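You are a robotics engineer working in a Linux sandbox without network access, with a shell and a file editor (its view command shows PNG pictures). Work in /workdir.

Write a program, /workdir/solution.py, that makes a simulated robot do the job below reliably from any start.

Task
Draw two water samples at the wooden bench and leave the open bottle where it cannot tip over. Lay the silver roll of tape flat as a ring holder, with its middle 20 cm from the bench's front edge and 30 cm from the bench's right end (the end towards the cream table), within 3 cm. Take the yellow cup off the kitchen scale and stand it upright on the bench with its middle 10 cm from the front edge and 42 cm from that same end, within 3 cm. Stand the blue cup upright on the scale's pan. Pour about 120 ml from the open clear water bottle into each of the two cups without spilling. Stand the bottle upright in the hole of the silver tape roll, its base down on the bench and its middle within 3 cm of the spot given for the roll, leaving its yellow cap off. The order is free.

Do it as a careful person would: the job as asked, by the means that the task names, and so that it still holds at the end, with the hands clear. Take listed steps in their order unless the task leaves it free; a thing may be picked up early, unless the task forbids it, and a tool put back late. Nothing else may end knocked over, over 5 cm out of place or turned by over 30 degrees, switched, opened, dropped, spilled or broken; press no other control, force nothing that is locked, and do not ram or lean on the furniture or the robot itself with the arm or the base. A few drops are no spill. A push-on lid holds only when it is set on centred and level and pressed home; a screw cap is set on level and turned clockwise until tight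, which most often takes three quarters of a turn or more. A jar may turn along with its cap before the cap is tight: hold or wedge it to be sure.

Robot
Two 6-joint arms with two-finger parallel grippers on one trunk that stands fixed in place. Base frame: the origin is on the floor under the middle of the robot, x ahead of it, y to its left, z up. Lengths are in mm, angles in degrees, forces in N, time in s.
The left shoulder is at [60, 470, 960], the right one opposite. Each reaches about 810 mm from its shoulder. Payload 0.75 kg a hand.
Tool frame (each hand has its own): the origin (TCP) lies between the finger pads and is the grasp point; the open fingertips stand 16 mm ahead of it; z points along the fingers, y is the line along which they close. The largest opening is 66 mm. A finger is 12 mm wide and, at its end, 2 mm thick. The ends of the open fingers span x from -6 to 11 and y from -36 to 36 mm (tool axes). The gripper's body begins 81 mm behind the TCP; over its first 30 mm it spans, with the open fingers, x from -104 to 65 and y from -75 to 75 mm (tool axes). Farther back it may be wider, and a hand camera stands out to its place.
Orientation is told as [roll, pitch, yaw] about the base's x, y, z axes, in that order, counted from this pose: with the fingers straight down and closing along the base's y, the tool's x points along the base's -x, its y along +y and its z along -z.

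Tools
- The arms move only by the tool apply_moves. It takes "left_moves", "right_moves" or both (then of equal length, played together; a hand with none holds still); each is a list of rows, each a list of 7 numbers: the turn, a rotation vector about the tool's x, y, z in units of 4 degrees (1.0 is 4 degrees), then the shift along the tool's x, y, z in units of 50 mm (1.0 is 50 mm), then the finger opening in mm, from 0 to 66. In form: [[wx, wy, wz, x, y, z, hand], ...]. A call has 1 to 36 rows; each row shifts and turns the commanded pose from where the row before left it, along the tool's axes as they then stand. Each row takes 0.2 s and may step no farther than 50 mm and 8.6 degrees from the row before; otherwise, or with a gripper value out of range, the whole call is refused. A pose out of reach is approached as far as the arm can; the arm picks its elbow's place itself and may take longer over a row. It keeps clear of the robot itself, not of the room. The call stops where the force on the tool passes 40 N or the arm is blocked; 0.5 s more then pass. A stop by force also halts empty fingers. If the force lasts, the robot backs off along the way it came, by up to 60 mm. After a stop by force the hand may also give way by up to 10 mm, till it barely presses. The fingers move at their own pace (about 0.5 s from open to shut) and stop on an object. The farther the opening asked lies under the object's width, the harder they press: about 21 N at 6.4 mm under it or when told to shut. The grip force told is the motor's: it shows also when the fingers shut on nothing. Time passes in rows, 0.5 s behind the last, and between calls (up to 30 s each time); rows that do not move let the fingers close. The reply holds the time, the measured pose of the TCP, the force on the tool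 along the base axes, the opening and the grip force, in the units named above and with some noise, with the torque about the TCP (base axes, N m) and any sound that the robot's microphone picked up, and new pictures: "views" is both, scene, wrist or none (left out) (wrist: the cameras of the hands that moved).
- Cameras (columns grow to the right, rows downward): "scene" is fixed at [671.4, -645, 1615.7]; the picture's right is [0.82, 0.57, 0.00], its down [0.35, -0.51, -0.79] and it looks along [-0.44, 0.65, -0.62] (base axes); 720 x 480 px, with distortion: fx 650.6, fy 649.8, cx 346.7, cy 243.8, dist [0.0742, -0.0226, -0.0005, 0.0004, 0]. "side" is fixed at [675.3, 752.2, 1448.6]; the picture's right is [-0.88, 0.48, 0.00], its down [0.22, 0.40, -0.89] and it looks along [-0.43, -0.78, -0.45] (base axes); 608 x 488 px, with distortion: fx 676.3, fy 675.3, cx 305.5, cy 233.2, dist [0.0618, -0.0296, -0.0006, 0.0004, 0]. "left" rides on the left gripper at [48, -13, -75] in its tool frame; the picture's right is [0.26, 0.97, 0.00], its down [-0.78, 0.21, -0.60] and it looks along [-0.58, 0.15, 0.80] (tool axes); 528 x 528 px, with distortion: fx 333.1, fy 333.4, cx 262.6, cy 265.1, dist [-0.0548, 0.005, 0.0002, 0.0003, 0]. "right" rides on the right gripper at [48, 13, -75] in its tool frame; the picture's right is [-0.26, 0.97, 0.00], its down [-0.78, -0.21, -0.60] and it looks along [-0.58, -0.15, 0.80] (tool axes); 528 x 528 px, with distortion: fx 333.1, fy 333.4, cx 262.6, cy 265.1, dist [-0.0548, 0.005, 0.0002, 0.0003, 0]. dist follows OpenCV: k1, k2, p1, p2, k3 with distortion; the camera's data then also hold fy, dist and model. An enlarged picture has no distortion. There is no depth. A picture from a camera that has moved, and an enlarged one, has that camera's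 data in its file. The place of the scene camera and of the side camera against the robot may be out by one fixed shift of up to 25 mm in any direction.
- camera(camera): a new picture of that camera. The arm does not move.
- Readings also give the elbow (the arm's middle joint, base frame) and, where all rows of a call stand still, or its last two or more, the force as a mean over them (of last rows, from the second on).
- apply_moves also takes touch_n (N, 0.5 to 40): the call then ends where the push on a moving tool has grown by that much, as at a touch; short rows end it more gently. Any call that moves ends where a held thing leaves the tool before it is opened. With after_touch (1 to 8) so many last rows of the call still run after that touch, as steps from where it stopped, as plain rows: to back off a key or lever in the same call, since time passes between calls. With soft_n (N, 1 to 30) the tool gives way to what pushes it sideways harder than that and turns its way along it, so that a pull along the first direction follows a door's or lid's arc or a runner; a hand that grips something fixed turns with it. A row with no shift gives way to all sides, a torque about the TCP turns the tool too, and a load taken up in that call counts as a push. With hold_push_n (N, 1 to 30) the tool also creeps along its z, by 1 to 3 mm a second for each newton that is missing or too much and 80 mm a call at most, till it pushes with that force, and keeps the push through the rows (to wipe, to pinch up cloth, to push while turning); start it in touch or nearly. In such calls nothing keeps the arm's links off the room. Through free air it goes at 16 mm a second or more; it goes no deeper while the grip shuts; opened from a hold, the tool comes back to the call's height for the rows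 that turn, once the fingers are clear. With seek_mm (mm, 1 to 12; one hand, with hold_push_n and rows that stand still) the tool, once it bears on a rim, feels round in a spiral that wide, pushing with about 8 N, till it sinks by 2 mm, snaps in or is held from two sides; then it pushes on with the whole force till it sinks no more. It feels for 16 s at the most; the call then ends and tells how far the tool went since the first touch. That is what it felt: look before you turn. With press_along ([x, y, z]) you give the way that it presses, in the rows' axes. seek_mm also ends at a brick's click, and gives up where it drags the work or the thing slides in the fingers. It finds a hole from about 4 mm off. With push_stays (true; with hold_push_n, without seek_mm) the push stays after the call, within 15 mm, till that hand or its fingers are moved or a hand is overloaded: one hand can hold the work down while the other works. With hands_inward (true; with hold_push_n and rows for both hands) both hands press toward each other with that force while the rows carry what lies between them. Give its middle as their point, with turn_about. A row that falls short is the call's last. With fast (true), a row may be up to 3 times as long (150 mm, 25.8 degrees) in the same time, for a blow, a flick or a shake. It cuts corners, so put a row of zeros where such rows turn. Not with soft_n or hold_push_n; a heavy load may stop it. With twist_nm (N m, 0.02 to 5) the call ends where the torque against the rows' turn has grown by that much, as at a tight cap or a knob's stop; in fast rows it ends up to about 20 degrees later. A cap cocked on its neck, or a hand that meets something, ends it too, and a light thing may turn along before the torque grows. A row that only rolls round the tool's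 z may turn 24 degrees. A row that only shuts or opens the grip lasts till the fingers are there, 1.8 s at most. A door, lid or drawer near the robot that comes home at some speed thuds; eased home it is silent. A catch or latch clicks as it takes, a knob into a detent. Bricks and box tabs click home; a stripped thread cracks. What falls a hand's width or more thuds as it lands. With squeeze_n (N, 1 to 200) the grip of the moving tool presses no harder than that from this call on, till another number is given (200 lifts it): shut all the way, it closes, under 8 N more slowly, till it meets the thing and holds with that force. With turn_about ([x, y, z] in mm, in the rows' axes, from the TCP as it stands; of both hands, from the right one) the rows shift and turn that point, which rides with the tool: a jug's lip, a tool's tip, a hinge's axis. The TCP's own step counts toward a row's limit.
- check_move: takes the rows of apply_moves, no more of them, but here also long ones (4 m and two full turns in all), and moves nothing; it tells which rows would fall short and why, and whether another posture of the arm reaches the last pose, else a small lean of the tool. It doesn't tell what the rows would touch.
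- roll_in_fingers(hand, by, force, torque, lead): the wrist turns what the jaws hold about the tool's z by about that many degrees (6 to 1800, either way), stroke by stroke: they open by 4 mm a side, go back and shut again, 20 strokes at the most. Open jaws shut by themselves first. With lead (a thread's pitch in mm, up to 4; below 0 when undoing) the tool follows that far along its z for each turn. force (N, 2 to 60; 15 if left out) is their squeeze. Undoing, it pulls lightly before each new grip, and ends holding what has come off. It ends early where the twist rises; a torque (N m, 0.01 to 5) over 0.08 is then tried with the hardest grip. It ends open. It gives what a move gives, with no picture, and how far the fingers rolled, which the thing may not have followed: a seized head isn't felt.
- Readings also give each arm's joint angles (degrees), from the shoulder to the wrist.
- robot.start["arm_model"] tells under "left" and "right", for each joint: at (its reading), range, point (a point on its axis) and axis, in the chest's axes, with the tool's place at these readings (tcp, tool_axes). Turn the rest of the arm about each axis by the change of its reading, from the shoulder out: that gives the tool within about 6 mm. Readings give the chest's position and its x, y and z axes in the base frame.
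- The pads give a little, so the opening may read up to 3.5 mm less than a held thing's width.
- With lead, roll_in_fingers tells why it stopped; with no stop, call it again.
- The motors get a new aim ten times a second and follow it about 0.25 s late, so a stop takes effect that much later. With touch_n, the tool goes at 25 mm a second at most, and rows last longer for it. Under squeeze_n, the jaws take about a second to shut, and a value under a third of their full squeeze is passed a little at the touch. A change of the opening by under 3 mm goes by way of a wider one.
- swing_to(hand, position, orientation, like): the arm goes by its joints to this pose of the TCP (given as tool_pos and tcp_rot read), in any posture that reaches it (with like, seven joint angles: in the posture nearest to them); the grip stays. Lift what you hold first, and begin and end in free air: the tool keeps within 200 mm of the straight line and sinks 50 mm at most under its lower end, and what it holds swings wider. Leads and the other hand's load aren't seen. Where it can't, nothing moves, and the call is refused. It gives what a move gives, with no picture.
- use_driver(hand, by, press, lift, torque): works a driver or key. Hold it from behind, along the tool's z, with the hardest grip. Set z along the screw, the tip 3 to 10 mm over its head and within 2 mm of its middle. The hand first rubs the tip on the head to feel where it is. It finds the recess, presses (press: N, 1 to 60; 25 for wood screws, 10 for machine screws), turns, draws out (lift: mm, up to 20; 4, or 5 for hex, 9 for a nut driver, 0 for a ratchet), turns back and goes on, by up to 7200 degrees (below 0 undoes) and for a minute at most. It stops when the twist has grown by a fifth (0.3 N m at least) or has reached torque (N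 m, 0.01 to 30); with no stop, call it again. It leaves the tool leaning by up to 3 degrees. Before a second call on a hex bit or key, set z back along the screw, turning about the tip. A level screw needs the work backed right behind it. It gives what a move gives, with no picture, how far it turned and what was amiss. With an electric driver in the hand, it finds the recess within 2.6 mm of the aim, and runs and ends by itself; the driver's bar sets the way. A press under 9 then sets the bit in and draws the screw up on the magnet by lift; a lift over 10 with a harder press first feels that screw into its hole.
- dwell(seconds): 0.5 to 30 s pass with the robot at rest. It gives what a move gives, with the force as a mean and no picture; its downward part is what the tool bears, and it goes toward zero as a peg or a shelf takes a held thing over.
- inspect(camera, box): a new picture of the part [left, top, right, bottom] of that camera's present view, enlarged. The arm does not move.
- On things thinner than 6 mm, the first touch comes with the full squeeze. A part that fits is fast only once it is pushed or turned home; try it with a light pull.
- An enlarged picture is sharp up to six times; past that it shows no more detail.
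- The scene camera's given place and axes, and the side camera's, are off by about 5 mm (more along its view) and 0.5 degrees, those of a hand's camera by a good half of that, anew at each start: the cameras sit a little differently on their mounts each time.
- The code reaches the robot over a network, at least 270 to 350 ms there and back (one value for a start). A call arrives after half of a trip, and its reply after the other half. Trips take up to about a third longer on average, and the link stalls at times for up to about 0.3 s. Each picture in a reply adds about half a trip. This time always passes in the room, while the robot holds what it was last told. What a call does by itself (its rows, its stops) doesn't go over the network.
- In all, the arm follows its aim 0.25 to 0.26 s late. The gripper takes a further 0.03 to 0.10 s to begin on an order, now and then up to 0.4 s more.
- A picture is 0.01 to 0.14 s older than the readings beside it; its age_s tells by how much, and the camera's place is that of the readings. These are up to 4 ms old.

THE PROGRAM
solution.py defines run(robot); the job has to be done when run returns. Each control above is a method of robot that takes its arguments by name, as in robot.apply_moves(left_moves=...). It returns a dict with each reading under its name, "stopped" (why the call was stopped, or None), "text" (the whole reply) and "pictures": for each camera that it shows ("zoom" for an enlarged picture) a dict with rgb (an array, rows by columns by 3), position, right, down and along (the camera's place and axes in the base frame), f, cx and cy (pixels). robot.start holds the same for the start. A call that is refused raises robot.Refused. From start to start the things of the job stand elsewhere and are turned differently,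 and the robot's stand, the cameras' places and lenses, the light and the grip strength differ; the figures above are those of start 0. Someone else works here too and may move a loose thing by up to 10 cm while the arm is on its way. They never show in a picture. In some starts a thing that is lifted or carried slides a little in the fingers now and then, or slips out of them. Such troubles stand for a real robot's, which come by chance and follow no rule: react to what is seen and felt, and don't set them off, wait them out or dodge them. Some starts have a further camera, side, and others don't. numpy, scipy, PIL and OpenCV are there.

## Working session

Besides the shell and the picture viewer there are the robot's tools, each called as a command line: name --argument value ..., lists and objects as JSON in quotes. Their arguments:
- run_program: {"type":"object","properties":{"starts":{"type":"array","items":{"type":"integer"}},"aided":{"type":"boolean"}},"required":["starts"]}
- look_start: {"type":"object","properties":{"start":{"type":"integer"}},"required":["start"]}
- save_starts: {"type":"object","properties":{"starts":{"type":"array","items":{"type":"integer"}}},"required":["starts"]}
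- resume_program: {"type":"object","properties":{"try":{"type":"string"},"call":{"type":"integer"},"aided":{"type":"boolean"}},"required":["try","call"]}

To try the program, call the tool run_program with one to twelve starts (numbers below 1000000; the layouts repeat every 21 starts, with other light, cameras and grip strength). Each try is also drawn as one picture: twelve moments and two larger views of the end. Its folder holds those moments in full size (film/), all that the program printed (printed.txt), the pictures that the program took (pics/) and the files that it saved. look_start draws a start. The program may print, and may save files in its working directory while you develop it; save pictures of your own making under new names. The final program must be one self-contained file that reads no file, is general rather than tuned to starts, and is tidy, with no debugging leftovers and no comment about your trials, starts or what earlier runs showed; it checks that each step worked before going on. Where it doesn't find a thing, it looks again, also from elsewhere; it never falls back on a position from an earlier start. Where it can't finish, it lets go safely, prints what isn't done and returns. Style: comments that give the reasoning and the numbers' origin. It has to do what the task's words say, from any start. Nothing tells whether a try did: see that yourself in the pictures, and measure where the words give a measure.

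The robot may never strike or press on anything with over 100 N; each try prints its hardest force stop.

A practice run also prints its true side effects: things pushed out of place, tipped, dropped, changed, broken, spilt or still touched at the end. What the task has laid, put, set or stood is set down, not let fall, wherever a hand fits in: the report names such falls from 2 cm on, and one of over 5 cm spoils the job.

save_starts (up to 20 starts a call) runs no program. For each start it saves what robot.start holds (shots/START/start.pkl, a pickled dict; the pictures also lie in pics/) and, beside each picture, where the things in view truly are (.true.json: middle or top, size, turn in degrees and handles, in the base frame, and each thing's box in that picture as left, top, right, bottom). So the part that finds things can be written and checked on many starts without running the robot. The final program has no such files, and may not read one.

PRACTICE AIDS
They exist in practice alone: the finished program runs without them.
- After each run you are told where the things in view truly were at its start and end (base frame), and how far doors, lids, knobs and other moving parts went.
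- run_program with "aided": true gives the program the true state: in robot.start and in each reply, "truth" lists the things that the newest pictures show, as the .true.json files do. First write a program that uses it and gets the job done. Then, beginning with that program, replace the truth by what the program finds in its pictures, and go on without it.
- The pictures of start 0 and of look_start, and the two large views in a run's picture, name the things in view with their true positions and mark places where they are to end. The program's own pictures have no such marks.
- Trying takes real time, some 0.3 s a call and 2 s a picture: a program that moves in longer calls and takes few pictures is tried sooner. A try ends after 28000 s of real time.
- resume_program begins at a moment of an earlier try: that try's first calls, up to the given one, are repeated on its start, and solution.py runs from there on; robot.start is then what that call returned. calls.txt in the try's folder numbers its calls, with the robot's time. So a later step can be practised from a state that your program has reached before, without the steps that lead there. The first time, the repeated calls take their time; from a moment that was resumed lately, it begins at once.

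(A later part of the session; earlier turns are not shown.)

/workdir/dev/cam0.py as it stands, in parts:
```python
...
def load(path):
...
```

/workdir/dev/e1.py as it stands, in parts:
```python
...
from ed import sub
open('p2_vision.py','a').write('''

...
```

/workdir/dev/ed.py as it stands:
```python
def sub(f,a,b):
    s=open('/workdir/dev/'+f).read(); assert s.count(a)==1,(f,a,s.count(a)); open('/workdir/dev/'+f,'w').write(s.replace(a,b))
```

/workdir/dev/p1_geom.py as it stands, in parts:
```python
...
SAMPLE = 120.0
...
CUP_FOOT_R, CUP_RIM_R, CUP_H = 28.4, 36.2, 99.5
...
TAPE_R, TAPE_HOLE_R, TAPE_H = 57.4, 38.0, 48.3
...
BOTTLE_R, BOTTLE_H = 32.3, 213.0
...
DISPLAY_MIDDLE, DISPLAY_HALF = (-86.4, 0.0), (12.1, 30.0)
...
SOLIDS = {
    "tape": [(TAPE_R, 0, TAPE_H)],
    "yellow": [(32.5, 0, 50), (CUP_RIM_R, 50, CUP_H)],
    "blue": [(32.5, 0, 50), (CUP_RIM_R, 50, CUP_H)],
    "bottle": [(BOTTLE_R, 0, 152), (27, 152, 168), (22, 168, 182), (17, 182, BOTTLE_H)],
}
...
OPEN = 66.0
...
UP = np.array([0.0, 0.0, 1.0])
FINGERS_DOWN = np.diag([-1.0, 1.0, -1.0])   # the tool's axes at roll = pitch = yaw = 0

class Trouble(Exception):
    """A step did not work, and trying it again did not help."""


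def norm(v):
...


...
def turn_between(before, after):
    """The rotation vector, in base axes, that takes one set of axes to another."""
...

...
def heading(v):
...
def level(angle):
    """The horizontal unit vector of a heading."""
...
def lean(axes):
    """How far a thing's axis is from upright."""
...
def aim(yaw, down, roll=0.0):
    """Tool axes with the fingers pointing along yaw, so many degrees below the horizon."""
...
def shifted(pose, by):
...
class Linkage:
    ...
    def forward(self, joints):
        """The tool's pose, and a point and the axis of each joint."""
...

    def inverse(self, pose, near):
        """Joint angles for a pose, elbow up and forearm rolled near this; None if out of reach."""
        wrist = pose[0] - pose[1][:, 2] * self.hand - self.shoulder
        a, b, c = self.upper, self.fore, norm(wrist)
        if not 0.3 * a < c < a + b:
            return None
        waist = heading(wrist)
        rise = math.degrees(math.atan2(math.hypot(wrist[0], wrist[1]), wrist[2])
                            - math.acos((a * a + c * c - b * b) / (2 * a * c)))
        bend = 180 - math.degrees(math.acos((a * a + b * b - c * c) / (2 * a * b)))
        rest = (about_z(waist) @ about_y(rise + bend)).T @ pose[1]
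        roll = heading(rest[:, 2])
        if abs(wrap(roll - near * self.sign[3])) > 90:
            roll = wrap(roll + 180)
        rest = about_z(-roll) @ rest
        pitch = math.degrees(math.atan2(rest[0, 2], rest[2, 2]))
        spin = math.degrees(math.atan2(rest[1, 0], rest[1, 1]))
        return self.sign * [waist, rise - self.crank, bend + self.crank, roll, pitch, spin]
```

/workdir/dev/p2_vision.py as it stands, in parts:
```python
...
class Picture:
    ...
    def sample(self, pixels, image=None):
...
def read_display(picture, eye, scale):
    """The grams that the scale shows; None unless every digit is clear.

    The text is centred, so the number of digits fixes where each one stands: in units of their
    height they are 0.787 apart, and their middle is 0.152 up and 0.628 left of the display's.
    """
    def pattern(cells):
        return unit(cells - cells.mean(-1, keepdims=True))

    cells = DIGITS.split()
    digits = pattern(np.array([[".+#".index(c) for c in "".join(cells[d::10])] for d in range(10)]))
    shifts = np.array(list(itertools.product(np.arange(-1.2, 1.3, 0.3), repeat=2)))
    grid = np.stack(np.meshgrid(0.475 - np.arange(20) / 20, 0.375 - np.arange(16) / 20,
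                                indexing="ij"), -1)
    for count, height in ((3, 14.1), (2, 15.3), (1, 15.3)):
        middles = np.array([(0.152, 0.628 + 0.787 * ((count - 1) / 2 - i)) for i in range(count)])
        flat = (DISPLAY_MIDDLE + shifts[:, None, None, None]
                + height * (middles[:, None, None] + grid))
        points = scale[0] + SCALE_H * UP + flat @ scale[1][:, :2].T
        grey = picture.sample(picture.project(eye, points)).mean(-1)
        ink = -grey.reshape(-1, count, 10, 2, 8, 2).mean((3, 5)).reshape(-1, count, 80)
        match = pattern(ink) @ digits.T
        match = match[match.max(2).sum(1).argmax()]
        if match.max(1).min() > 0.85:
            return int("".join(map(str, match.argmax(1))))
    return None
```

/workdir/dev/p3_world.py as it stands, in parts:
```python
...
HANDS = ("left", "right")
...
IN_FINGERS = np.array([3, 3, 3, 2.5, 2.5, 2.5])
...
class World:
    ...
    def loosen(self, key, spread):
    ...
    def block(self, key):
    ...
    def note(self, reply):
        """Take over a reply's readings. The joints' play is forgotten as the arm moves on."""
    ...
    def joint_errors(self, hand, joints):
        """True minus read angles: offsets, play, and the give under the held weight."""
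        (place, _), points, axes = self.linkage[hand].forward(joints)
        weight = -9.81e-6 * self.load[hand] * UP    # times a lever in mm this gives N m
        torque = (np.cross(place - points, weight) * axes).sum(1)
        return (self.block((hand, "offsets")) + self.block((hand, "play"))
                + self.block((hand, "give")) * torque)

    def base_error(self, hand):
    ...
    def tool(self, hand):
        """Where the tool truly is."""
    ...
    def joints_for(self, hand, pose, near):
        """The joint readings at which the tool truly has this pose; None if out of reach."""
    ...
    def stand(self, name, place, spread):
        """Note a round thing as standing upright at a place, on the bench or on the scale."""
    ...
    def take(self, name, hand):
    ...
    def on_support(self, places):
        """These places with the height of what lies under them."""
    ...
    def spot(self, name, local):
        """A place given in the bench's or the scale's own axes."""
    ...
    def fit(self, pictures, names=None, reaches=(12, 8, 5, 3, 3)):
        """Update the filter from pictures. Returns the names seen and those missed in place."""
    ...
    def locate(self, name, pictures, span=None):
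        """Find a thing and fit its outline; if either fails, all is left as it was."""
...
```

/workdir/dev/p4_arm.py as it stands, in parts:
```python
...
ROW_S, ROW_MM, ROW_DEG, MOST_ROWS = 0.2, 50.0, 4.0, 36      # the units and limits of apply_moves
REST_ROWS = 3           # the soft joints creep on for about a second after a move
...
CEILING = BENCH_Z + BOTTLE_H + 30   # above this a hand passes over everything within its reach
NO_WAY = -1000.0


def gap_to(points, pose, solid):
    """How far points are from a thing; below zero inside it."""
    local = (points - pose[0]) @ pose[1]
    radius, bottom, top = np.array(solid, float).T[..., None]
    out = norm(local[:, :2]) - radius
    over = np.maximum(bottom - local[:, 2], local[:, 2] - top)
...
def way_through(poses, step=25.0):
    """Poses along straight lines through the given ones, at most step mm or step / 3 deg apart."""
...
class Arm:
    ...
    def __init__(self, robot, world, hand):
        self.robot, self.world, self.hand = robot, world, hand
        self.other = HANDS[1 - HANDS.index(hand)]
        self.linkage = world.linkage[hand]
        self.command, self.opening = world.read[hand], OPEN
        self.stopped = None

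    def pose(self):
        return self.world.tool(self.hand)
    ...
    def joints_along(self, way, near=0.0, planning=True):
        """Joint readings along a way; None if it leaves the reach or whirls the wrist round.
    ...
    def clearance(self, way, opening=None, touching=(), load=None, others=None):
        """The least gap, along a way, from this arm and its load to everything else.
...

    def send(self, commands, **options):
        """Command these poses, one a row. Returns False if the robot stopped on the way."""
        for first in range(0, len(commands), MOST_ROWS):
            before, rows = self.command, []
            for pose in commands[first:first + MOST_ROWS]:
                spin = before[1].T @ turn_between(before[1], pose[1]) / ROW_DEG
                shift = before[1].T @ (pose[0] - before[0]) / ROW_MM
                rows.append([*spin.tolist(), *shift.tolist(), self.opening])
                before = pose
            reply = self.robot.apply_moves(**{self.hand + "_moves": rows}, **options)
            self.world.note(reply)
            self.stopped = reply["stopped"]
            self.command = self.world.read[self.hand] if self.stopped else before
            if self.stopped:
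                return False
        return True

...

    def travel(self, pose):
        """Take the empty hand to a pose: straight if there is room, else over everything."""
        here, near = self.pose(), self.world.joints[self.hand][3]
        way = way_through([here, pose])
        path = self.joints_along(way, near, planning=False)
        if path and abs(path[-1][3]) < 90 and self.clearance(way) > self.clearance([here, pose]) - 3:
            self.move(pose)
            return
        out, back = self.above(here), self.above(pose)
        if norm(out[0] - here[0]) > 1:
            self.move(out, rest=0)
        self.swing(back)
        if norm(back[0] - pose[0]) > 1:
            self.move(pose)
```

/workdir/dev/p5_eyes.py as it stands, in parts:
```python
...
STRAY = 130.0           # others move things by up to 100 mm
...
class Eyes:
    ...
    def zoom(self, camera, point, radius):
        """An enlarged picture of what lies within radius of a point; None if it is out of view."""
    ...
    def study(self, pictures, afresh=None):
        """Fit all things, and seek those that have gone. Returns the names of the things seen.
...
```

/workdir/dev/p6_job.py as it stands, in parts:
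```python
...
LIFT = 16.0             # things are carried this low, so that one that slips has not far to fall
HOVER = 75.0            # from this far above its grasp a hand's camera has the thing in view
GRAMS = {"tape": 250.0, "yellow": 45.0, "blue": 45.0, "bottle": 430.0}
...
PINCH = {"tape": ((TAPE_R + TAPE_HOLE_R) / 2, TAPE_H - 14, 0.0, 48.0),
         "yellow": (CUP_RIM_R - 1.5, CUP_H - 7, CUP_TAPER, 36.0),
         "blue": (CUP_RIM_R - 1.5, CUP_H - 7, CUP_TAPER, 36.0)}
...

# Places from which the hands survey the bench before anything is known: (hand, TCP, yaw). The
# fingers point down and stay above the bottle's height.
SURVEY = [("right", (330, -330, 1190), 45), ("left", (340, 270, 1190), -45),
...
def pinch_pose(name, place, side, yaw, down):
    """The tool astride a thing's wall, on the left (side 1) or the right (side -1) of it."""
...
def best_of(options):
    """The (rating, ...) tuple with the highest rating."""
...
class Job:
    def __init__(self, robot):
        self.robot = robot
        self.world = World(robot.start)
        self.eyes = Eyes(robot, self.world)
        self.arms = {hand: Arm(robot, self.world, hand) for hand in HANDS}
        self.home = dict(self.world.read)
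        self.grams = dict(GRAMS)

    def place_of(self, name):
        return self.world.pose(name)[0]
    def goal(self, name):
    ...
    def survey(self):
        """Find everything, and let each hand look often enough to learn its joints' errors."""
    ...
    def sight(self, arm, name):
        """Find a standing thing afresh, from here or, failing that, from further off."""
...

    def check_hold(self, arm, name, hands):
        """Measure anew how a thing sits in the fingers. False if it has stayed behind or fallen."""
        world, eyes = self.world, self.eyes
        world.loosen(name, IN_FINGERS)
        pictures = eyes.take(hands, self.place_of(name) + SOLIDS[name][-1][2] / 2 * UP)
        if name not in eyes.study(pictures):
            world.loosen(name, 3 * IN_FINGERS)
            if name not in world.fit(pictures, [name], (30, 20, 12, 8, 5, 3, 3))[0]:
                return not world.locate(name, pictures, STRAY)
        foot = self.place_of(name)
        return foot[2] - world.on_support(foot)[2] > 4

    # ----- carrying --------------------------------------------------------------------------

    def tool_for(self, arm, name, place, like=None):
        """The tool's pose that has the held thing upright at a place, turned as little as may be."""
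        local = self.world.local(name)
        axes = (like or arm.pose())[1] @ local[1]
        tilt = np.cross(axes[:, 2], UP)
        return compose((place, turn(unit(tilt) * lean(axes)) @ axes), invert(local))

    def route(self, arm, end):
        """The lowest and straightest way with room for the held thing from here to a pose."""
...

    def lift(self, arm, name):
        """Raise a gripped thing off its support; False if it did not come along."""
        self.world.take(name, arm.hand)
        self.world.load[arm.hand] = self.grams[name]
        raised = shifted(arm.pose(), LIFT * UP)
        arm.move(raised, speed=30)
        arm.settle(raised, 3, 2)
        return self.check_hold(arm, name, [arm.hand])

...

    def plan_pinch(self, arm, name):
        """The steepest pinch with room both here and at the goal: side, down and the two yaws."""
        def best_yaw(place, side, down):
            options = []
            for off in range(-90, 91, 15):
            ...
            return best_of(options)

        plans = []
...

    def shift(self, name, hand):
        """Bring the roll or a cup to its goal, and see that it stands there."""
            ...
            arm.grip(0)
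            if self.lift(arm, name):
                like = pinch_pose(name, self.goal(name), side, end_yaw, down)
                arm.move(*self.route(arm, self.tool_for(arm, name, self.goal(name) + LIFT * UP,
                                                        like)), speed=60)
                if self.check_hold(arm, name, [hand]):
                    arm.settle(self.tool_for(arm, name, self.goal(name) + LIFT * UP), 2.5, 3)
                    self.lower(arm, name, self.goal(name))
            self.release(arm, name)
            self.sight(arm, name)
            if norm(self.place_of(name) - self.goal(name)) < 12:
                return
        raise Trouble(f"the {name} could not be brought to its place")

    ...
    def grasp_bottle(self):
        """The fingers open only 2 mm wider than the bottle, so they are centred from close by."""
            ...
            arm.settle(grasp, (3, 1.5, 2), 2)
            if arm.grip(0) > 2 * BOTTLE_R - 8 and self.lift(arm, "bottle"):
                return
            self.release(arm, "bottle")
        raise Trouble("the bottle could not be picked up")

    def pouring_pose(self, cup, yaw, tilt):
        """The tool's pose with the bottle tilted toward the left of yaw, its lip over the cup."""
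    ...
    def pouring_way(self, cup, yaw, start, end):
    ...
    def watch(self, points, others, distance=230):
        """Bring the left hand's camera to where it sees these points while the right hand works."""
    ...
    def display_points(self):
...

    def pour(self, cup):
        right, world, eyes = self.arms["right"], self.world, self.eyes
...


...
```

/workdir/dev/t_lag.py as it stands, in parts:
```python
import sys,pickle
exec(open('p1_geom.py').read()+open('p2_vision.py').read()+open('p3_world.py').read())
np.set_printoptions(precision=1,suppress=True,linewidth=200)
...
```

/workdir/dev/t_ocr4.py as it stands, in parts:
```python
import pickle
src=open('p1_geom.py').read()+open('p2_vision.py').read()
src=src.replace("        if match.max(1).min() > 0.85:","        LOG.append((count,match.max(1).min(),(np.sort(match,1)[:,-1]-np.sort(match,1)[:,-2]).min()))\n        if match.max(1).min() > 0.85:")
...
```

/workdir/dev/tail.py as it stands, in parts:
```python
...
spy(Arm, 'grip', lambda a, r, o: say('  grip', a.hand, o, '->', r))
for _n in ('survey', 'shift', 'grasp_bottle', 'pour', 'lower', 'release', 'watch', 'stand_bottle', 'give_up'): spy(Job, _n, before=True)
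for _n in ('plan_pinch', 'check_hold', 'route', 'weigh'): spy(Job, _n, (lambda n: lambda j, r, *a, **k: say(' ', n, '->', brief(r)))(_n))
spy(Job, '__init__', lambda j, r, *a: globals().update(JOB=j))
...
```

```bash
cd /workdir/dev; cat > e2.py <<'EOF'
import sys; sys.path.insert(0,'/workdir/dev')
from ed import sub
sub('p2_vision.py','''        if match.max(1).min() > 0.85:
            return int("".join(map(str, match.argmax(1))))
''','''        worst = match.max(1).min()  # the right digit gives 0.9, a wrong count of digits 0.2
        if worst > 0.55:
            return int("".join(map(str, match.argmax(1)))) if worst > 0.78 else None
''')
sub('p1_geom.py','''class Trouble(Exception):
    """A step did not work, and trying it again did not help."""
''','''class Mishap(Exception):
    """A thing left the fingers, or an arm met something: the step is worth another try."""


class Trouble(Exception):
    """A step can't be done."""
''')
sub('p1_geom.py','''    def inverse(self, pose, near):''','''    def torque(self, joints, load, own_weight=True):
        """The torque on each joint, in N m, from a load at the TCP and from the arm's links."""
        (place, tool), points, axes = self.forward(joints)
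        masses = [(load, place, 6)]     # grams, where, and how many joints bear it
        if own_weight:
            masses += [(800, points[2], 2), (700, points[3], 3), (800, place - 110 * tool[:, 2], 6)]
        return sum((np.cross(at - points, -9.81e-6 * grams * UP) * axes).sum(1)
                   * (np.arange(6) < count) for grams, at, count in masses)

    def inverse(self, pose, near):''')
sub('p3_world.py','''        (place, _), points, axes = self.linkage[hand].forward(joints)
        weight = -9.81e-6 * self.load[hand] * UP    # times a lever in mm this gives N m
        torque = (np.cross(place - points, weight) * axes).sum(1)
        return (self.block((hand, "offsets")) + self.block((hand, "play"))
                + self.block((hand, "give")) * torque)
''','''        errors = self.block((hand, "offsets")) + self.block((hand, "play"))
        if self.load[hand]:
            torque = self.linkage[hand].torque(joints, self.load[hand], own_weight=False)
            errors += self.block((hand, "give")) * torque
        return errors
''')
sub('p4_arm.py','''NO_WAY = -1000.0
''','''NO_WAY = -1000.0

# The joints are soft and have friction, so a command has to lead the angle that is wanted.
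# Fitted to the differences between commands and readings, joint by joint from the waist out.
SAG = np.array([0, 0.173, 0.095, 0.3, 0.32, 0])             # degrees per N m of weight
FRICTION = np.array([0.14, 0.72, 0.3, 0.3, 0.33, 0.26])     # degrees, the way the joint turns
DRAG = np.array([0, 0.042, 0.045, 0, 0, 0])                 # more of that per N m
''')
sub('p4_arm.py','''        self.stopped = None

''','''        self.sense = np.ones(6, int)    # the way in which each joint last turned: 1 or -1
        self.extra = np.zeros((3, 6))   # lead found missing lately, in rows indexed by sense

''')
s=open('p4_arm.py').read()
a=s.index('    def send(self'); b=s.index('    def travel(self')
s=s[:a]+'''    def joints_at(self, pose, near):
        joints = self.world.joints_for(self.hand, pose, near)
        if joints is None:
            raise Trouble(f"the {self.hand} arm can't reach where it has to go")
        return joints

    def command_for(self, joints):
        """The command that brings the joints to these readings, coming the way they last turned."""
        torque = self.linkage.torque(joints, self.world.load[self.hand])
        lead = self.sense * (FRICTION + DRAG * abs(torque)) - SAG * torque
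        return self.linkage.forward(joints + lead + self.extra[self.sense, range(6)])[0]

    def learn(self, wanted):
        """Add to the lead what the joints fell short by."""
        short = wanted - self.joints_at(self.pose(), wanted[3])
        self.extra[self.sense, range(6)] = np.clip(self.extra[self.sense, range(6)] + short, -1, 1)

    def send(self, commands):
        """Command these poses, one a row or, where a step is too long for that, more."""
        commands = way_through([self.command, *commands])[1:]
        for first in range(0, len(commands), MOST_ROWS):
            rows = []
            for pose in commands[first:first + MOST_ROWS]:
                place, axes = self.command
                rows.append([*(turn_between(axes, pose[1]) @ axes / ROW_DEG).tolist(),
                             *((pose[0] - place) @ axes / ROW_MM).tolist(), self.opening])
                self.command = pose
            reply = self.robot.apply_moves(**{self.hand + "_moves": rows})
            self.world.note(reply)
            if reply["stopped"]:
                self.extra[:] = 0
                self.swing(self.pose())     # rows count from the command, which is unknown now
                raise Mishap(f"the {self.hand} arm stopped: {reply['stopped']}")

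    def move(self, *poses, speed=80.0, rest=REST_ROWS):
        """Run along lines through these poses, easing in and out; 4 mm count as one degree."""
        way = way_through([self.pose(), *poses], 8)
        path = self.joints_along(way, self.world.joints[self.hand][3], planning=False)
        if path is None:
            raise Trouble(f"the {self.hand} arm can't reach where it has to go")
        lengths = np.cumsum([0] + [max(norm(b[0] - a[0]), 4 * norm(turn_between(a[1], b[1])), 1e-6)
                                   for a, b in zip(way, way[1:])])
        count = math.ceil(lengths[-1] / speed / ROW_S)
        share = np.arange(1, count + 1) / count
        at = share ** 2 * (3 - 2 * share) * lengths[-1]
        commands, turned_at = [], path[0]
        for joints in np.transpose([np.interp(at, lengths, angles) for angles in zip(*path)]):
            change = np.where(abs(joints - turned_at) > 0.04, joints - turned_at, 0)
            self.sense = np.where(change, np.sign(change), self.sense).astype(int)
            self.extra *= np.exp(-abs(change) / 30)
            turned_at = turned_at + change
            commands.append(self.command_for(joints))
        self.send(commands + commands[-1:] * rest)
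        if rest:
            self.learn(path[-1])

    def settle(self, pose, within=1.5, tries=4):
        """Correct until the tool is there; within may differ along the tool's three axes."""
        for _ in range(tries):
            place, axes = self.pose()
            if ((abs((pose[0] - place) @ axes) < within).all()
                    and norm(turn_between(axes, pose[1])) < 0.8):
                return
            self.move(pose, speed=40)

    def grip(self, opening):
        """Set the fingers, and return the opening that they read afterwards."""
        self.opening = float(opening)
        self.send([self.command] * 5)
        return self.world.opening[self.hand]

    def swing(self, pose):
        joints = self.joints_at(pose, 0)
        change = joints - self.world.joints[self.hand]
        self.sense = np.where(abs(change) > 0.3, np.sign(change), self.sense).astype(int)
        self.extra *= np.exp(-abs(change) / 30)
        self.command = self.command_for(joints)
        angles = Rotation.from_matrix(self.command[1] @ FINGERS_DOWN).as_euler("xyz", degrees=True)
        self.robot.swing_to(hand=self.hand, position=self.command[0].tolist(),
                            orientation=angles.tolist(), like=np.insert(joints, 2, 0).tolist())
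        self.world.note(self.robot.dwell(seconds=1.0))  # the wrist takes that long to come to rest

'''+s[b:]
open('p4_arm.py','w').write(s)

s=open('p6_job.py').read()
a=s.index('    def check_hold(self'); b=s.index('    # ----- carrying')
s=s[:a]+'''    def check_hold(self, name, hands, fixed=True):
        """Measure anew how a thing sits in the fingers; a Mishap if it has left them."""
        world, eyes = self.world, self.eyes
        world.loosen(name, IN_FINGERS if fixed else IN_FINGERS / 4)
        middle = self.place_of(name) + SOLIDS[name][-1][2] / 2 * UP
        pictures = eyes.take(hands, middle if fixed else None)
        if name not in eyes.study(pictures):
            world.loosen(name, 3 * IN_FINGERS)
            if name not in world.fit(pictures, [name], (30, 20, 12, 8, 5, 3, 3))[0]:
                if world.locate(name, pictures, STRAY):
                    raise Mishap(f"the {name} has left the fingers")
                return
        foot = self.place_of(name)
        if foot[2] - world.on_support(foot)[2] < 4:
            raise Mishap(f"the {name} has not come along")

'''+s[b:]
a=s.index('    def lift(self'); b=s.index('    def plan_pinch')
s=s[:a]+'''    def lift(self, arm, name, height=LIFT):
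        """Raise a gripped thing off its support, and see that it has come along."""
        self.world.take(name, arm.hand)
        self.world.load[arm.hand] = self.grams[name]
        raised = shifted(arm.pose(), height * UP)
        arm.move(raised, speed=30)
        arm.settle(raised, 3, 2)
        self.check_hold(name, [arm.hand])

    def lower(self, arm, name, place):
        """Set the held thing down, and let its support take the weight."""
        arm.move(self.tool_for(arm, name, place + 3 * UP), speed=25)
        down = self.tool_for(arm, name, place - 2 * UP)     # 2 mm for the error in its height
        arm.move(down, speed=12)
        if arm.pose()[0][2] > down[0][2] + 1:
            arm.move(shifted(arm.pose(), (down[0] - arm.pose()[0]) * UP), speed=12)
        self.world.stand(name, self.place_of(name), 3)
        self.world.load[arm.hand] = 0.0
        arm.extra[:] = 0    # what it fell short by just now was the support's doing

    def release(self, arm, name):
        """Open the fingers and draw them off: upward from a wall, backward from the bottle."""
        world = self.world
        if name in world.holder:
            world.stand(name, self.place_of(name), 3)
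        world.load[arm.hand] = 0.0
        arm.grip(PINCH[name][3] if name in PINCH else OPEN)
        here = arm.pose()
        if name in PINCH:
            arm.move(shifted(here, HOVER * UP), speed=50)
            arm.grip(OPEN)
        else:
            back = -level(heading(here[1][:, 2]))
            arm.move(shifted(here, 40 * back), speed=25, rest=0)
            arm.move(shifted(here, 100 * back + 25 * UP), speed=60)

'''+s[b:]
a=s.index('            if self.lift(arm, name):'); b=s.index('            self.release(arm, name)\n            self.sight')
s=s[:a]+'''            try:
                self.lift(arm, name)
                like = pinch_pose(name, self.goal(name), side, end_yaw, down)
                arm.move(*self.route(arm, self.tool_for(arm, name, self.goal(name) + LIFT * UP,
                                                        like)), speed=60)
                self.check_hold(name, [hand])
                arm.settle(self.tool_for(arm, name, self.goal(name) + LIFT * UP), 2.5, 3)
                self.lower(arm, name, self.goal(name))
            except Mishap as mishap:
                print(mishap)
'''+s[b:]
s=s.replace('''            if arm.grip(0) > 2 * BOTTLE_R - 8 and self.lift(arm, "bottle"):
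                return
''','''            if arm.grip(0) > 2 * BOTTLE_R - 8:
                self.lift(arm, "bottle")
                return
''')
a=s.index('    def pour(self')
s=s[:a]+'''    def weigh(self):
        """The grams on the scale's display, read by the left hand's camera."""
        world = self.world
        for _ in range(4):
            picture = self.eyes.zoom("left", world.spot("scale", DISPLAY_MIDDLE), 60)
            if picture:
                world.fit([picture], ["scale"])
                grams = read_display(picture, world.pose("left"), world.pose("scale"))
                if grams is not None:
                    return grams
        raise Trouble("the scale's display can't be read")

    def plan_pour(self, cup):
        """The heading of the hand that leaves the most room over the whole tilt."""
        right, options = self.arms["right"], [(NO_WAY, None)]
        bearing = right.bearing(self.place_of(cup))
        for off in range(-30, 31, 6):
            way = self.pouring_way(cup, bearing + off, 0, MOST_TILT)
            path = right.joints_along(way)
            if path and right.clearance(way) > 3:
                # Near a straight wrist small corrections need large turns of the forearm.
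                bend = min(abs(joints[4]) for joints in path)
                options.append((min(right.clearance(way), 15) + min(bend, 15) / 2 - abs(off) / 20,
                                bearing + off))
        if len(options) == 1:
            raise Trouble(f"there is no room to pour into the {cup} cup")
        return best_of(options)[1]

    def pour(self, cup):
        """Tilt in small steps until the scale shows the sample."""
        right, world = self.arms["right"], self.world

        def tilt():
            return lean(world.pose("bottle")[1])

        yaw = self.plan_pour(cup)
        rim = self.place_of(cup) + (CUP_H + 25) * UP
        self.watch(self.display_points() + [rim] * 2,
                   self.pouring_way(cup, yaw, 0, MOST_TILT)[::4])
        self.sight(self.arms["left"], cup)
        empty = self.weigh()
        right.move(*self.route(right, self.pouring_pose(cup, yaw, 0)), speed=50)
        self.check_hold("bottle", HANDS)
        right.move(*self.pouring_way(cup, yaw, 0, DRY_TILT), speed=50)
        self.check_hold("bottle", HANDS)
        right.settle(self.pouring_pose(cup, yaw, DRY_TILT), 2.5)
        right.move(*self.pouring_way(cup, yaw, DRY_TILT, self.brim - 5), speed=20)
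        while True:
            world.note(self.robot.dwell(seconds=1.0))   # the water needs 2 s to come to rest
            self.check_hold("bottle", HANDS, fixed=False)
            poured = self.weigh() - empty
            if poured > SAMPLE - 4:
                break
            if tilt() > MOST_TILT:
                raise Trouble("the bottle has run dry")
            step = np.clip(0.75 * (SAMPLE - poured) / GRAMS_PER_DEGREE, 0.3, 2.0)
            right.move(self.pouring_pose(cup, yaw, tilt() + step), speed=15)
        self.brim = tilt()
        right.move(*self.pouring_way(cup, yaw, tilt(), 0), speed=50)
        poured = self.weigh() - empty
        self.grams[cup] += poured
        self.grams["bottle"] -= poured
        print(f"{poured} ml in the {cup} cup")

    def holster(self):
        """Lower the held bottle through the roll's hole onto the bench."""
        right = self.arms["right"]

        def over_hole(height, like=None):
            return self.tool_for(right, "bottle", self.place_of("tape") + height * UP, like)

        options = []
        for off in range(-32, 33, 8):
            like = None, aim(right.bearing(self.place_of("tape")) + off, 5)
            low = over_hole(0, like)
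            room = right.room([over_hole(TAPE_H + 12, like), low], touching=["tape"])
            options.append((min(room, 12) - abs(off + 8) / 8, like, low))
        _, like, low = best_of(options)
        right.move(*self.route(right, over_hole(TAPE_H + 12, like)), speed=50)
        rim = [self.place_of("tape") + TAPE_H * UP + 50 * level(a) for a in range(0, 360, 45)]
        self.watch(rim + [self.place_of("tape") + 130 * UP], [low], 260)
        for _ in range(4):
            self.check_hold("bottle", HANDS)
            if norm(self.place_of("bottle") - self.place_of("tape") - (TAPE_H + 12) * UP) < 2:
                break
            right.settle(over_hole(TAPE_H + 12), 1.2)
        right.move(over_hole(TAPE_H - 18), speed=20)
        self.check_hold("bottle", HANDS)
        self.lower(right, "bottle", self.place_of("tape"))


def run(robot):
    job = Job(robot)
    right = job.arms["right"]
    job.survey()
    job.shift("tape", "right")
    job.grasp_bottle()
    job.pour("yellow")
    job.holster()
    job.shift("yellow", "left")
    job.shift("blue", "left")
    job.lift(right, "bottle", TAPE_H + 12)
    job.pour("blue")
    job.holster()
    job.release(right, "bottle")
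    for hand in HANDS:
        job.arms[hand].travel(job.home[hand])
'''
s=s.replace('''        self.grams = dict(GRAMS)
''','''        self.grams = dict(GRAMS)
        self.brim = FIRST_DROP      # the tilt at which the water stands at the lip
''')
s=s.replace('''
# Places from which the hands survey''','''DRY_TILT, MOST_TILT = 62.0, 100.0
FIRST_DROP, GRAMS_PER_DEGREE = 77.5, 20.0   # read off the scale while tilting the full bottle

# Places from which the hands survey''')
open('p6_job.py','w').write(s)
sub('tail.py',"'stand_bottle', 'give_up')","'holster', 'lift', 'give_up')")
sub('tail.py',"('plan_pinch', 'check_hold', 'route', 'weigh')","('plan_pinch', 'plan_pour', 'route', 'weigh')")
EOF
python3 e2.py; python3 build.py
```

```text
1691 lines
```

run_program --starts '[1]'

```text
start 1: the program ran to its end; ended at 230 s after 108 calls; force stops 1, the hardest at 40 N; side effects: full bottle is still touched; picture: runs/010_start1/film.png
truly, at the start (base frame, mm): duct tape middle [362.0, -178.0, 924.0], turned 93.0 degrees; side bench top top [623.0, 300.0, 900.0], turned -90.0 degrees; plastic cup middle [498.0, 120.0, 968.0], turned -90.0 degrees; plastic cup middle [340.0, 90.0, 950.0], turned -90.0 degrees; kitchen scale pan top [518.0, 120.0, 918.0], turned -90.0 degrees; full water bottle middle [546.0, -25.0, 1006.0], turned -165.0 degrees; force gauge power button middle [363.0, 441.0, 942.0], slid to -0.0 (shut 0.0, open 2.0); force gauge zero button middle [367.0, 391.0, 942.0], slid to -0.0 (shut 0.0, open 2.0); force gauge anvil middle [456.0, 423.0, 961.0], slid to -0.0 (shut 0.0, open 12.0); force gauge middle [420.0, 420.0, 924.0], turned -86.0 degrees; rechargeable cell middle [421.0, 245.0, 905.0], turned -86.0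 degrees; lid middle [350.0, 200.0, 906.0], turned -90.0 degrees; rechargeable cell middle [466.0, 245.0, 905.0], turned -97.0 degrees; bolt middle [590.0, 360.0, 909.0], turned -80.0 degrees; microfibre cloth middle [441.0, 749.0, 903.0]; bolt middle [635.0, 340.0, 909.0], turned 20.0 degrees
truly, at the end (base frame, mm): duct tape middle [499.0, -148.0, 924.0], turned 55.0 degrees; side bench top top [623.0, 300.0, 900.0], turned -90.0 degrees; plastic cup middle [498.0, 120.0, 968.0], turned -90.0 degrees; plastic cup middle [340.0, 90.0, 950.0], turned -90.0 degrees; kitchen scale pan top [518.0, 120.0, 918.0], turned -90.0 degrees; full water bottle middle [586.0, 68.0, 1027.0], turned -139.0 degrees; kitchen scale middle [500.0, 120.0, 909.0], turned -90.0 degrees; cell charger middle [732.0, 140.0, 920.0], turned -90.0 degrees; kitchen scale tare button middle [414.0, 65.0, 919.0], slid to -0.0 (shut 0.0, open 2.0); lid middle [350.0, 200.0, 906.0], turned -90.0 degrees; rechargeable cell middle [421.0, 245.0, 905.0], turned -86.0 degrees; rechargeable cell middle [466.0, 245.0, 905.0], turned -97.0 degrees; nut middle [635.0, 275.0, 904.0], turned 70.0 degrees; nut middle [590.0, 295.0, 904.0], turned -30.0 degrees; right side bench drawer middle [496.0, -29.0, 778.0], slid to 0.0 (shut 0.0, open 415.0); force gauge zero button middle [367.0, 391.0, 942.0], slid to -0.0 (shut 0.0, open 2.0)
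truly, parts that move: force gauge power button slides from 0 (shut) to 2 (open) mm: -0 at the start, -0 to -0 on the way, -0 at the end; force gauge zero button slides from 0 (shut) to 2 (open) mm: -0 at the start, -0 to -0 on the way, -0 at the end; force gauge anvil slides from 0 (shut) to 12 (open) mm: -0 at the start, -0 to -0 on the way, -0 at the end; kitchen scale tare button slides from 0 (shut) to 2 (open) mm: -0 at the start, -0 to -0 on the way, -0 at the end; right side bench drawer slides from 0 (shut) to 415 (open) mm: 0 at the start, 0 to 0 on the way, 0 at the end; spray bottle trigger turns from 0 (shut) to 20 (open) degrees: -0 at the start, -0 to -0 on the way, -0 at the end; cell charger front contact spring slides from 0 (shut) to 5 (open) mm: -0 at the start, -0 to -0 on the way, -0 at the end
 tilt(), 0), speed=50)
    ~~~~~~~~~~^^^^^^^^^^^^^^^^^^^^^^^^^^^^^^^^^^^^^^^^^^^^^^^^^^
  File "solution.py", line 1642, in g
    r = f(self, *a, **k)
  File "solution.py", line 1046, in move
    self.send(commands + commands[-1:] * rest)
    ~~~~~~~~~^^^^^^^^^^^^^^^^^^^^^^^^^^^^^^^^^
  File "solution.py", line 1026, in send
    raise Mishap(f"the {self.hand} arm stopped: {reply['stopped']}")
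<run_path>.Mishap: the right arm stopped: stopped in row 27 (right hand): the force on the tool passed its limit at 40 N (the readings are from after the stop); the commanded pose is now the measured one
```

```bash
cd /workdir; cut -c1-170 runs/010_start1/log.txt | grep -v "fit \[left\] seen\|search\|^  File\|^    " | sed -n '8,130p'
```

```text
  3    13s   fit [right] seen tape,yellow  
  3    13s   fit [right] seen bottle bottle=[553.8 -23.  900. ] 
  5    19s   swing left [ 340.  270. 1190.]y-45d88 err[-0.3 -1.1  0.5] 0.3deg q[ 36.   2.  62.   0. 114. -10.]
  8    25s   swing right [ 360. -380. 1190.]y-120d88 err[-0.6  1.2 -0.5] 0.2deg q[ 18.  -2.  67.  -3. 117. 135.]
  9    25s   fit [right] seen   
  9    25s   fit [right] seen bench bench=[ 299.8 -449.6  900. ] 
  9    25s >> shift tape right
  9    25s   plan_pinch -> [-1,88,44.02,21.26]
 11    40s   move right [ 394. -213. 1009.]y44d88 err[-2.5  0.5 -1.9] 0.6deg q[38. 12. 84. -1. 82. -8.]
 12    40s   fit [right] seen bottle  
 12    40s   fit [right] seen  MISSED ['tape'] tape=[ 303.4 -207.3  900. ] 
 13    46s   move right [ 327. -227. 1233.]y44d70 err[ 1.2 -1.4 -1.3] 0.6deg q[ 42.  -4.  63.  -1. 103.  -4.]
 16    46s   fit [right,scene,side] seen yellow,blue,bottle,scale,bench  
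 16    46s   fit [right,scene,side] seen tape tape=[ 362.7 -175.8  900. ] 
 16    46s   plan_pinch -> [-1,88,44.17,6.36]
 17    57s   move right [ 396. -210. 1009.]y44d88 err[-0.2  0.9 -0.2] 0.2deg q[38. 12. 85. -1. 82. -9.]
 18    57s   fit [right] seen bottle  
 18    57s   fit [right] seen tape tape=[ 363.8 -174.3  900. ] 
 19    61s   move right [ 397. -208.  974.]y44d88 err[-0.6  0.1 -1.1] 0.3deg q[38. 13. 90. -1. 76. -9.]
 20    64s   move right [ 397. -208.  934.]y44d88 err[ 0.5 -0.5  0.5] 0.2deg q[38. 15. 94. -1. 69. -9.]
 21    66s   grip right 0 -> 18.2
 21    66s >> lift right tape
 22    68s   move right [ 397. -209.  949.]y43d88 err[-0.1 -0.3  0.6] 0.2deg q[38. 14. 93. -1. 72. -9.]
 25    68s   fit [right,scene,side] seen tape,yellow,blue,bottle,scale,bench  tape@[ 0.9 47.2 33.7] foot[ 363.6 -176.4  915.9] lean0.6
 25    68s   route -> [[ 396. -210.  950.]y39d88,[ 451. -201.  950.]y10d88,[ 505. -192.  950.]y-21d88,[ 505. -192.  950.]y-21d88]
 26    76s   move right [ 505. -192.  950.]y-21d88 err[-0.6 -0.7 -1.9] 0.2deg q[33. 36. 58. -3. 86. 24.]
 29    76s   fit [right,scene,side] seen tape,yellow,blue,bottle,scale,bench  tape@[-0.8 47.9 34.1] foot[ 501.4 -145.9  918.2] lean1.1
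 30    81s   move right [ 504. -193.  951.]y-69d88 err[-0.7 -0.9 -0.1] 0.6deg q[33. 36. 57. -3. 87. 24.]
 30    81s >> lower right tape [ 499.3 -145.8  900. ]
 31    83s   move right [ 503. -193.  938.]y-70d88 err[0.1 0.5 1.2] 0.1deg q[33. 37. 59. -3. 85. 24.]
 32    85s   move right [ 503. -193.  933.]y-70d88 err[-0.4  0.5 -1. ] 0.1deg q[33. 37. 60. -3. 85. 24.]
 33    87s   move right [ 504. -192.  933.]y-65d89 err[ 0.  -0.1 -0.6] 0.0deg q[33. 37. 60. -3. 85. 24.]
 33    87s >> release right tape
 34    89s   grip right 48.0 -> 48.0
 35    92s   move right [ 504. -192. 1007.]y-68d88 err[-1.8 -1.8 -2.8] 0.3deg q[ 33.  37.  44.  -3. 100.  24.]
 36    94s   grip right 66.0 -> 65.9
 37    94s   fit [right] seen   
 37    94s   fit [right] seen tape tape=[ 498.7 -146.3  900. ] 
 37    94s >> grasp_bottle
 38   100s   move right [ 400. -260. 1162.]y-63d88 err[0.7 0.6 1.2] 0.3deg q[ 33.  13.  53.  -3. 115.  24.]
 40   105s   swing right [ 455.  -84. 1206.]y35d4 err[ 1.4 -0.9 -0.5] 0.4deg q[ 50.   0.  98.  76. -15. -78.]
 41   109s   move right [ 455.  -84. 1027.]y35d4 err[-1.6 -1.2  0. ] 0.5deg q[ 50.  14. 117.  23. -39. -20.]
 42   109s   fit [right] seen   
 42   109s   fit [right] seen bottle bottle=[544. -22. 900.] 
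 43   114s   move right [ 513.  -44. 1002.]y35d4 err[-0.9  2.1 -0. ] 0.2deg q[ 48.  27. 101.  21. -35. -20.]
 44   114s   fit [right] seen   
 44   114s   fit [right] seen bottle bottle=[544.8 -22.1 900. ] 
 45   117s   move right [ 514.  -44. 1002.]y35d4 err[-1.2  0.8 -0.1] 0.3deg q[ 47.  27. 100.  20. -35. -20.]
 46   119s   move right [ 514.  -44. 1002.]y35d4 err[ 2.1 -2.  -0.2] 1.1deg q[ 47.  28. 101.  22. -36. -19.]
 47   120s   move right [ 514.  -44. 1002.]y35d4 err[ 0.4 -0.3 -0.3] 0.3deg q[ 47.  27. 101.  21. -35. -20.]
 48   123s   move right [ 525.  -36. 1002.]y35d4 err[-1.1  0.1 -0.5] 0.6deg q[ 47.  29.  97.  20. -34. -20.]
 49   126s   move right [ 545.  -22. 1002.]y35d4 err[-0.6 -1.8  0.7] 0.2deg q[ 46.  33.  90.  21. -31. -21.]
 50   127s   move right [ 545.  -22. 1002.]y35d4 err[ 1.3 -0.7 -0.2] 0.5deg q[ 46.  33.  90.  21. -30. -21.]
 51   130s   grip right 0 -> 59.7
 51   130s >> lift right bottle
 52   132s   move right [ 543.  -25. 1019.]y35d4 err[4.7 0.8 0.3] 0.3deg q[ 46.  32.  90.  24. -28. -23.]
 53   134s   move right [ 543.  -25. 1019.]y35d4 err[0.3 0.1 0.7] 0.5deg q[ 46.  31.  90.  25. -28. -25.]
 56   134s   fit [right,scene,side] seen tape,yellow,blue,bottle,scale,bench  bottle@[100.1  -0.1  11.1] foot[544.9 -26.8 915.2] lean0.5
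 56   134s >> pour yellow
 56   134s   plan_pour -> 59.60
 56   134s >> watch [[400.5  91.1 919. ],[400.3 151.1 919. ],[424.7  91.2 919. ],[424.5 151.2 919. ],[ 496.4  122.1 1042.5],[ 496.4  122.1 1042.5]] [[ 578.   71. 1040.]y6
 57   142s   move left [ 419.  158. 1099.]y-42d85 err[ 0.2  1.  -1.9] 0.2deg q[42. 22. 53. -2. 99. -1.]
 59   142s   weigh -> 45
 59   142s   route -> [[ 545.  -27. 1040.]y34d5,[ 562.   22. 1040.]y47d5,[ 579.   70. 1040.]y60d5,[ 579.   70. 1040.]y60d5]
 60   148s   move right [ 579.   70. 1040.]y60d5 err[-0.4  0.3  0.1] 0.4deg q[ 42.  49.  52. -74. -18.  68.]
 64   148s   fit [left,right,scene,side] seen tape,yellow,blue,bottle,scale,bench  bottle@[99.9  0.  11.2] foot[579.   70.2 938. ] lean0.8
 65   160s   move right [ 598.   58. 1022.]y55d2 err[-0.4  3.7 -0. ] 0.6deg q[ 41.  51.  54. -51. -19. -16.]
 69   160s   fit [left,right,scene,side] seen tape,yellow,blue,bottle,scale,bench  bottle@[100.3   0.1  10.5] foot[673.8  14.5 969.5] lean62.0
 70   166s   move right [ 599.   59. 1021.]y55d2 err[-0.2  1.  -0.2] 0.5deg q[ 41.  52.  53. -52. -19. -15.]
 71   170s   move right [ 603.   57. 1025.]y55d1 err[ 0.3 -2.   0.1] 0.7deg q[ 41.  52.  52. -50. -19. -28.]
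 74   172s   fit [left,right] seen yellow,bottle,scale  bottle@[99.8  1.2 11.4] foot[685.4  10.7 994.4] lean71.8
 75   172s   weigh -> 45
 76   178s   move right [ 603.   56. 1026.]y55d1 err[ 0.3 -0.2  0.9] 0.3deg q[ 40.  52.  52. -51. -18. -28.]
 79   180s   fit [left,right] seen yellow,bottle,scale  bottle@[99.5  1.5 12.1] foot[687.6   9.9 995.4] lean73.3
 80   180s   weigh -> 45
 81   185s   move right [ 604.   55. 1027.]y54d1 err[ 3.1 11.1  0.1] 1.5deg q[ 40.  52.  53. -51. -18. -32.]
 84   187s   fit [left,right] seen yellow,bottle,scale  bottle@[99.5  1.5 12.1] foot[687.9   6.  992. ] lean76.5
 85   187s   weigh -> 45
 86   193s   move right [ 604.   55. 1033.]y54d1 err[ 3.1 12.  -0.3] 1.2deg q[ 40.  52.  53. -50. -18. -35.]
 89   195s   fit [left,right] seen yellow,bottle,scale  bottle@[99.4  1.4 12.4] foot[ 689.     6.1 1001.5] lean78.6
 90   195s   weigh -> 71
 91   201s   move right [ 604.   54. 1036.]y54d1 err[1.3 4.4 1. ] 0.5deg q[ 40.  51.  52. -50. -18. -37.]
 94   203s   fit [left,right] seen yellow,bottle,scale  bottle@[99.6  1.6 12. ] foot[ 690.3    6.1 1016.8] lean80.9
 95   203s   weigh -> 111
 96   208s   move right [ 605.   54. 1041.]y54d1 err[-1.8  0.9  0.8] 0.5deg q[ 41.  51.  51. -51. -18. -38.]
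 99   210s   fit [left,right] seen yellow,bottle,scale  bottle@[99.6  1.8 11.9] foot[ 690.     7.1 1028.6] lean83.2
100   210s   weigh -> 158
101   215s   move right [ 605.   54. 1042.]y54d1 err[-1.3 -2.   0.3] 0.5deg q[ 40.  51.  51. -51. -18. -38.]
104   217s   fit [left,right] seen yellow,bottle,scale  bottle@[99.8  1.5 12. ] foot[ 690.7    6.2 1031.1] lean83.7
105   217s   weigh -> 174
106   227s STOPPED stopped in row 27 (right hand): the force on the tool passed its limit at 40 N (the readings are from after the stop); the commanded pose is now the me
108   230s   swing right [ 589.   65. 1022.]y58d6 err[-0.2  1.4 -0.1] 0.3deg q[ 41.  50.  52. -70. -18.  46.]
108   230s Traceback (most recent call last):
<run_path>.Mishap: the right arm stopped: stopped in row 27 (right hand): the force on the tool passed its limit at 40 N (the readings are from after the stop); the comma

108   230s END cpu 54 tape[ 499.7 -149.   900. ] yellow[497.8 120.1 918. ] blue[340.5  89.9 900. ] bottle[613.   51.7 925.8] scale[500.6 119.9 900. ] bench[ 298.8 -448.5 
108   230s left mount [-1.2  0.9 -1.5  0.   0.1  0. ] off [-0.9  0.4 -0.8  1.8  1.1 -1.5] give [ 0. -0. -0. -0. -0. -0.] base [-0.2  0.4  0.7 -0.   0.   0. ]
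108   230s right mount [-2.4 -1.5  0.8 -0.1  0.1  0.2] off [-0.2 -0.4  0.6  1.  -0.9  2.4] give [ 0.  -0.1  0.3  0.5  0.5 -0. ] base [ 0.5 -0.3  1.5  0.2  0.1 -0. ]
```

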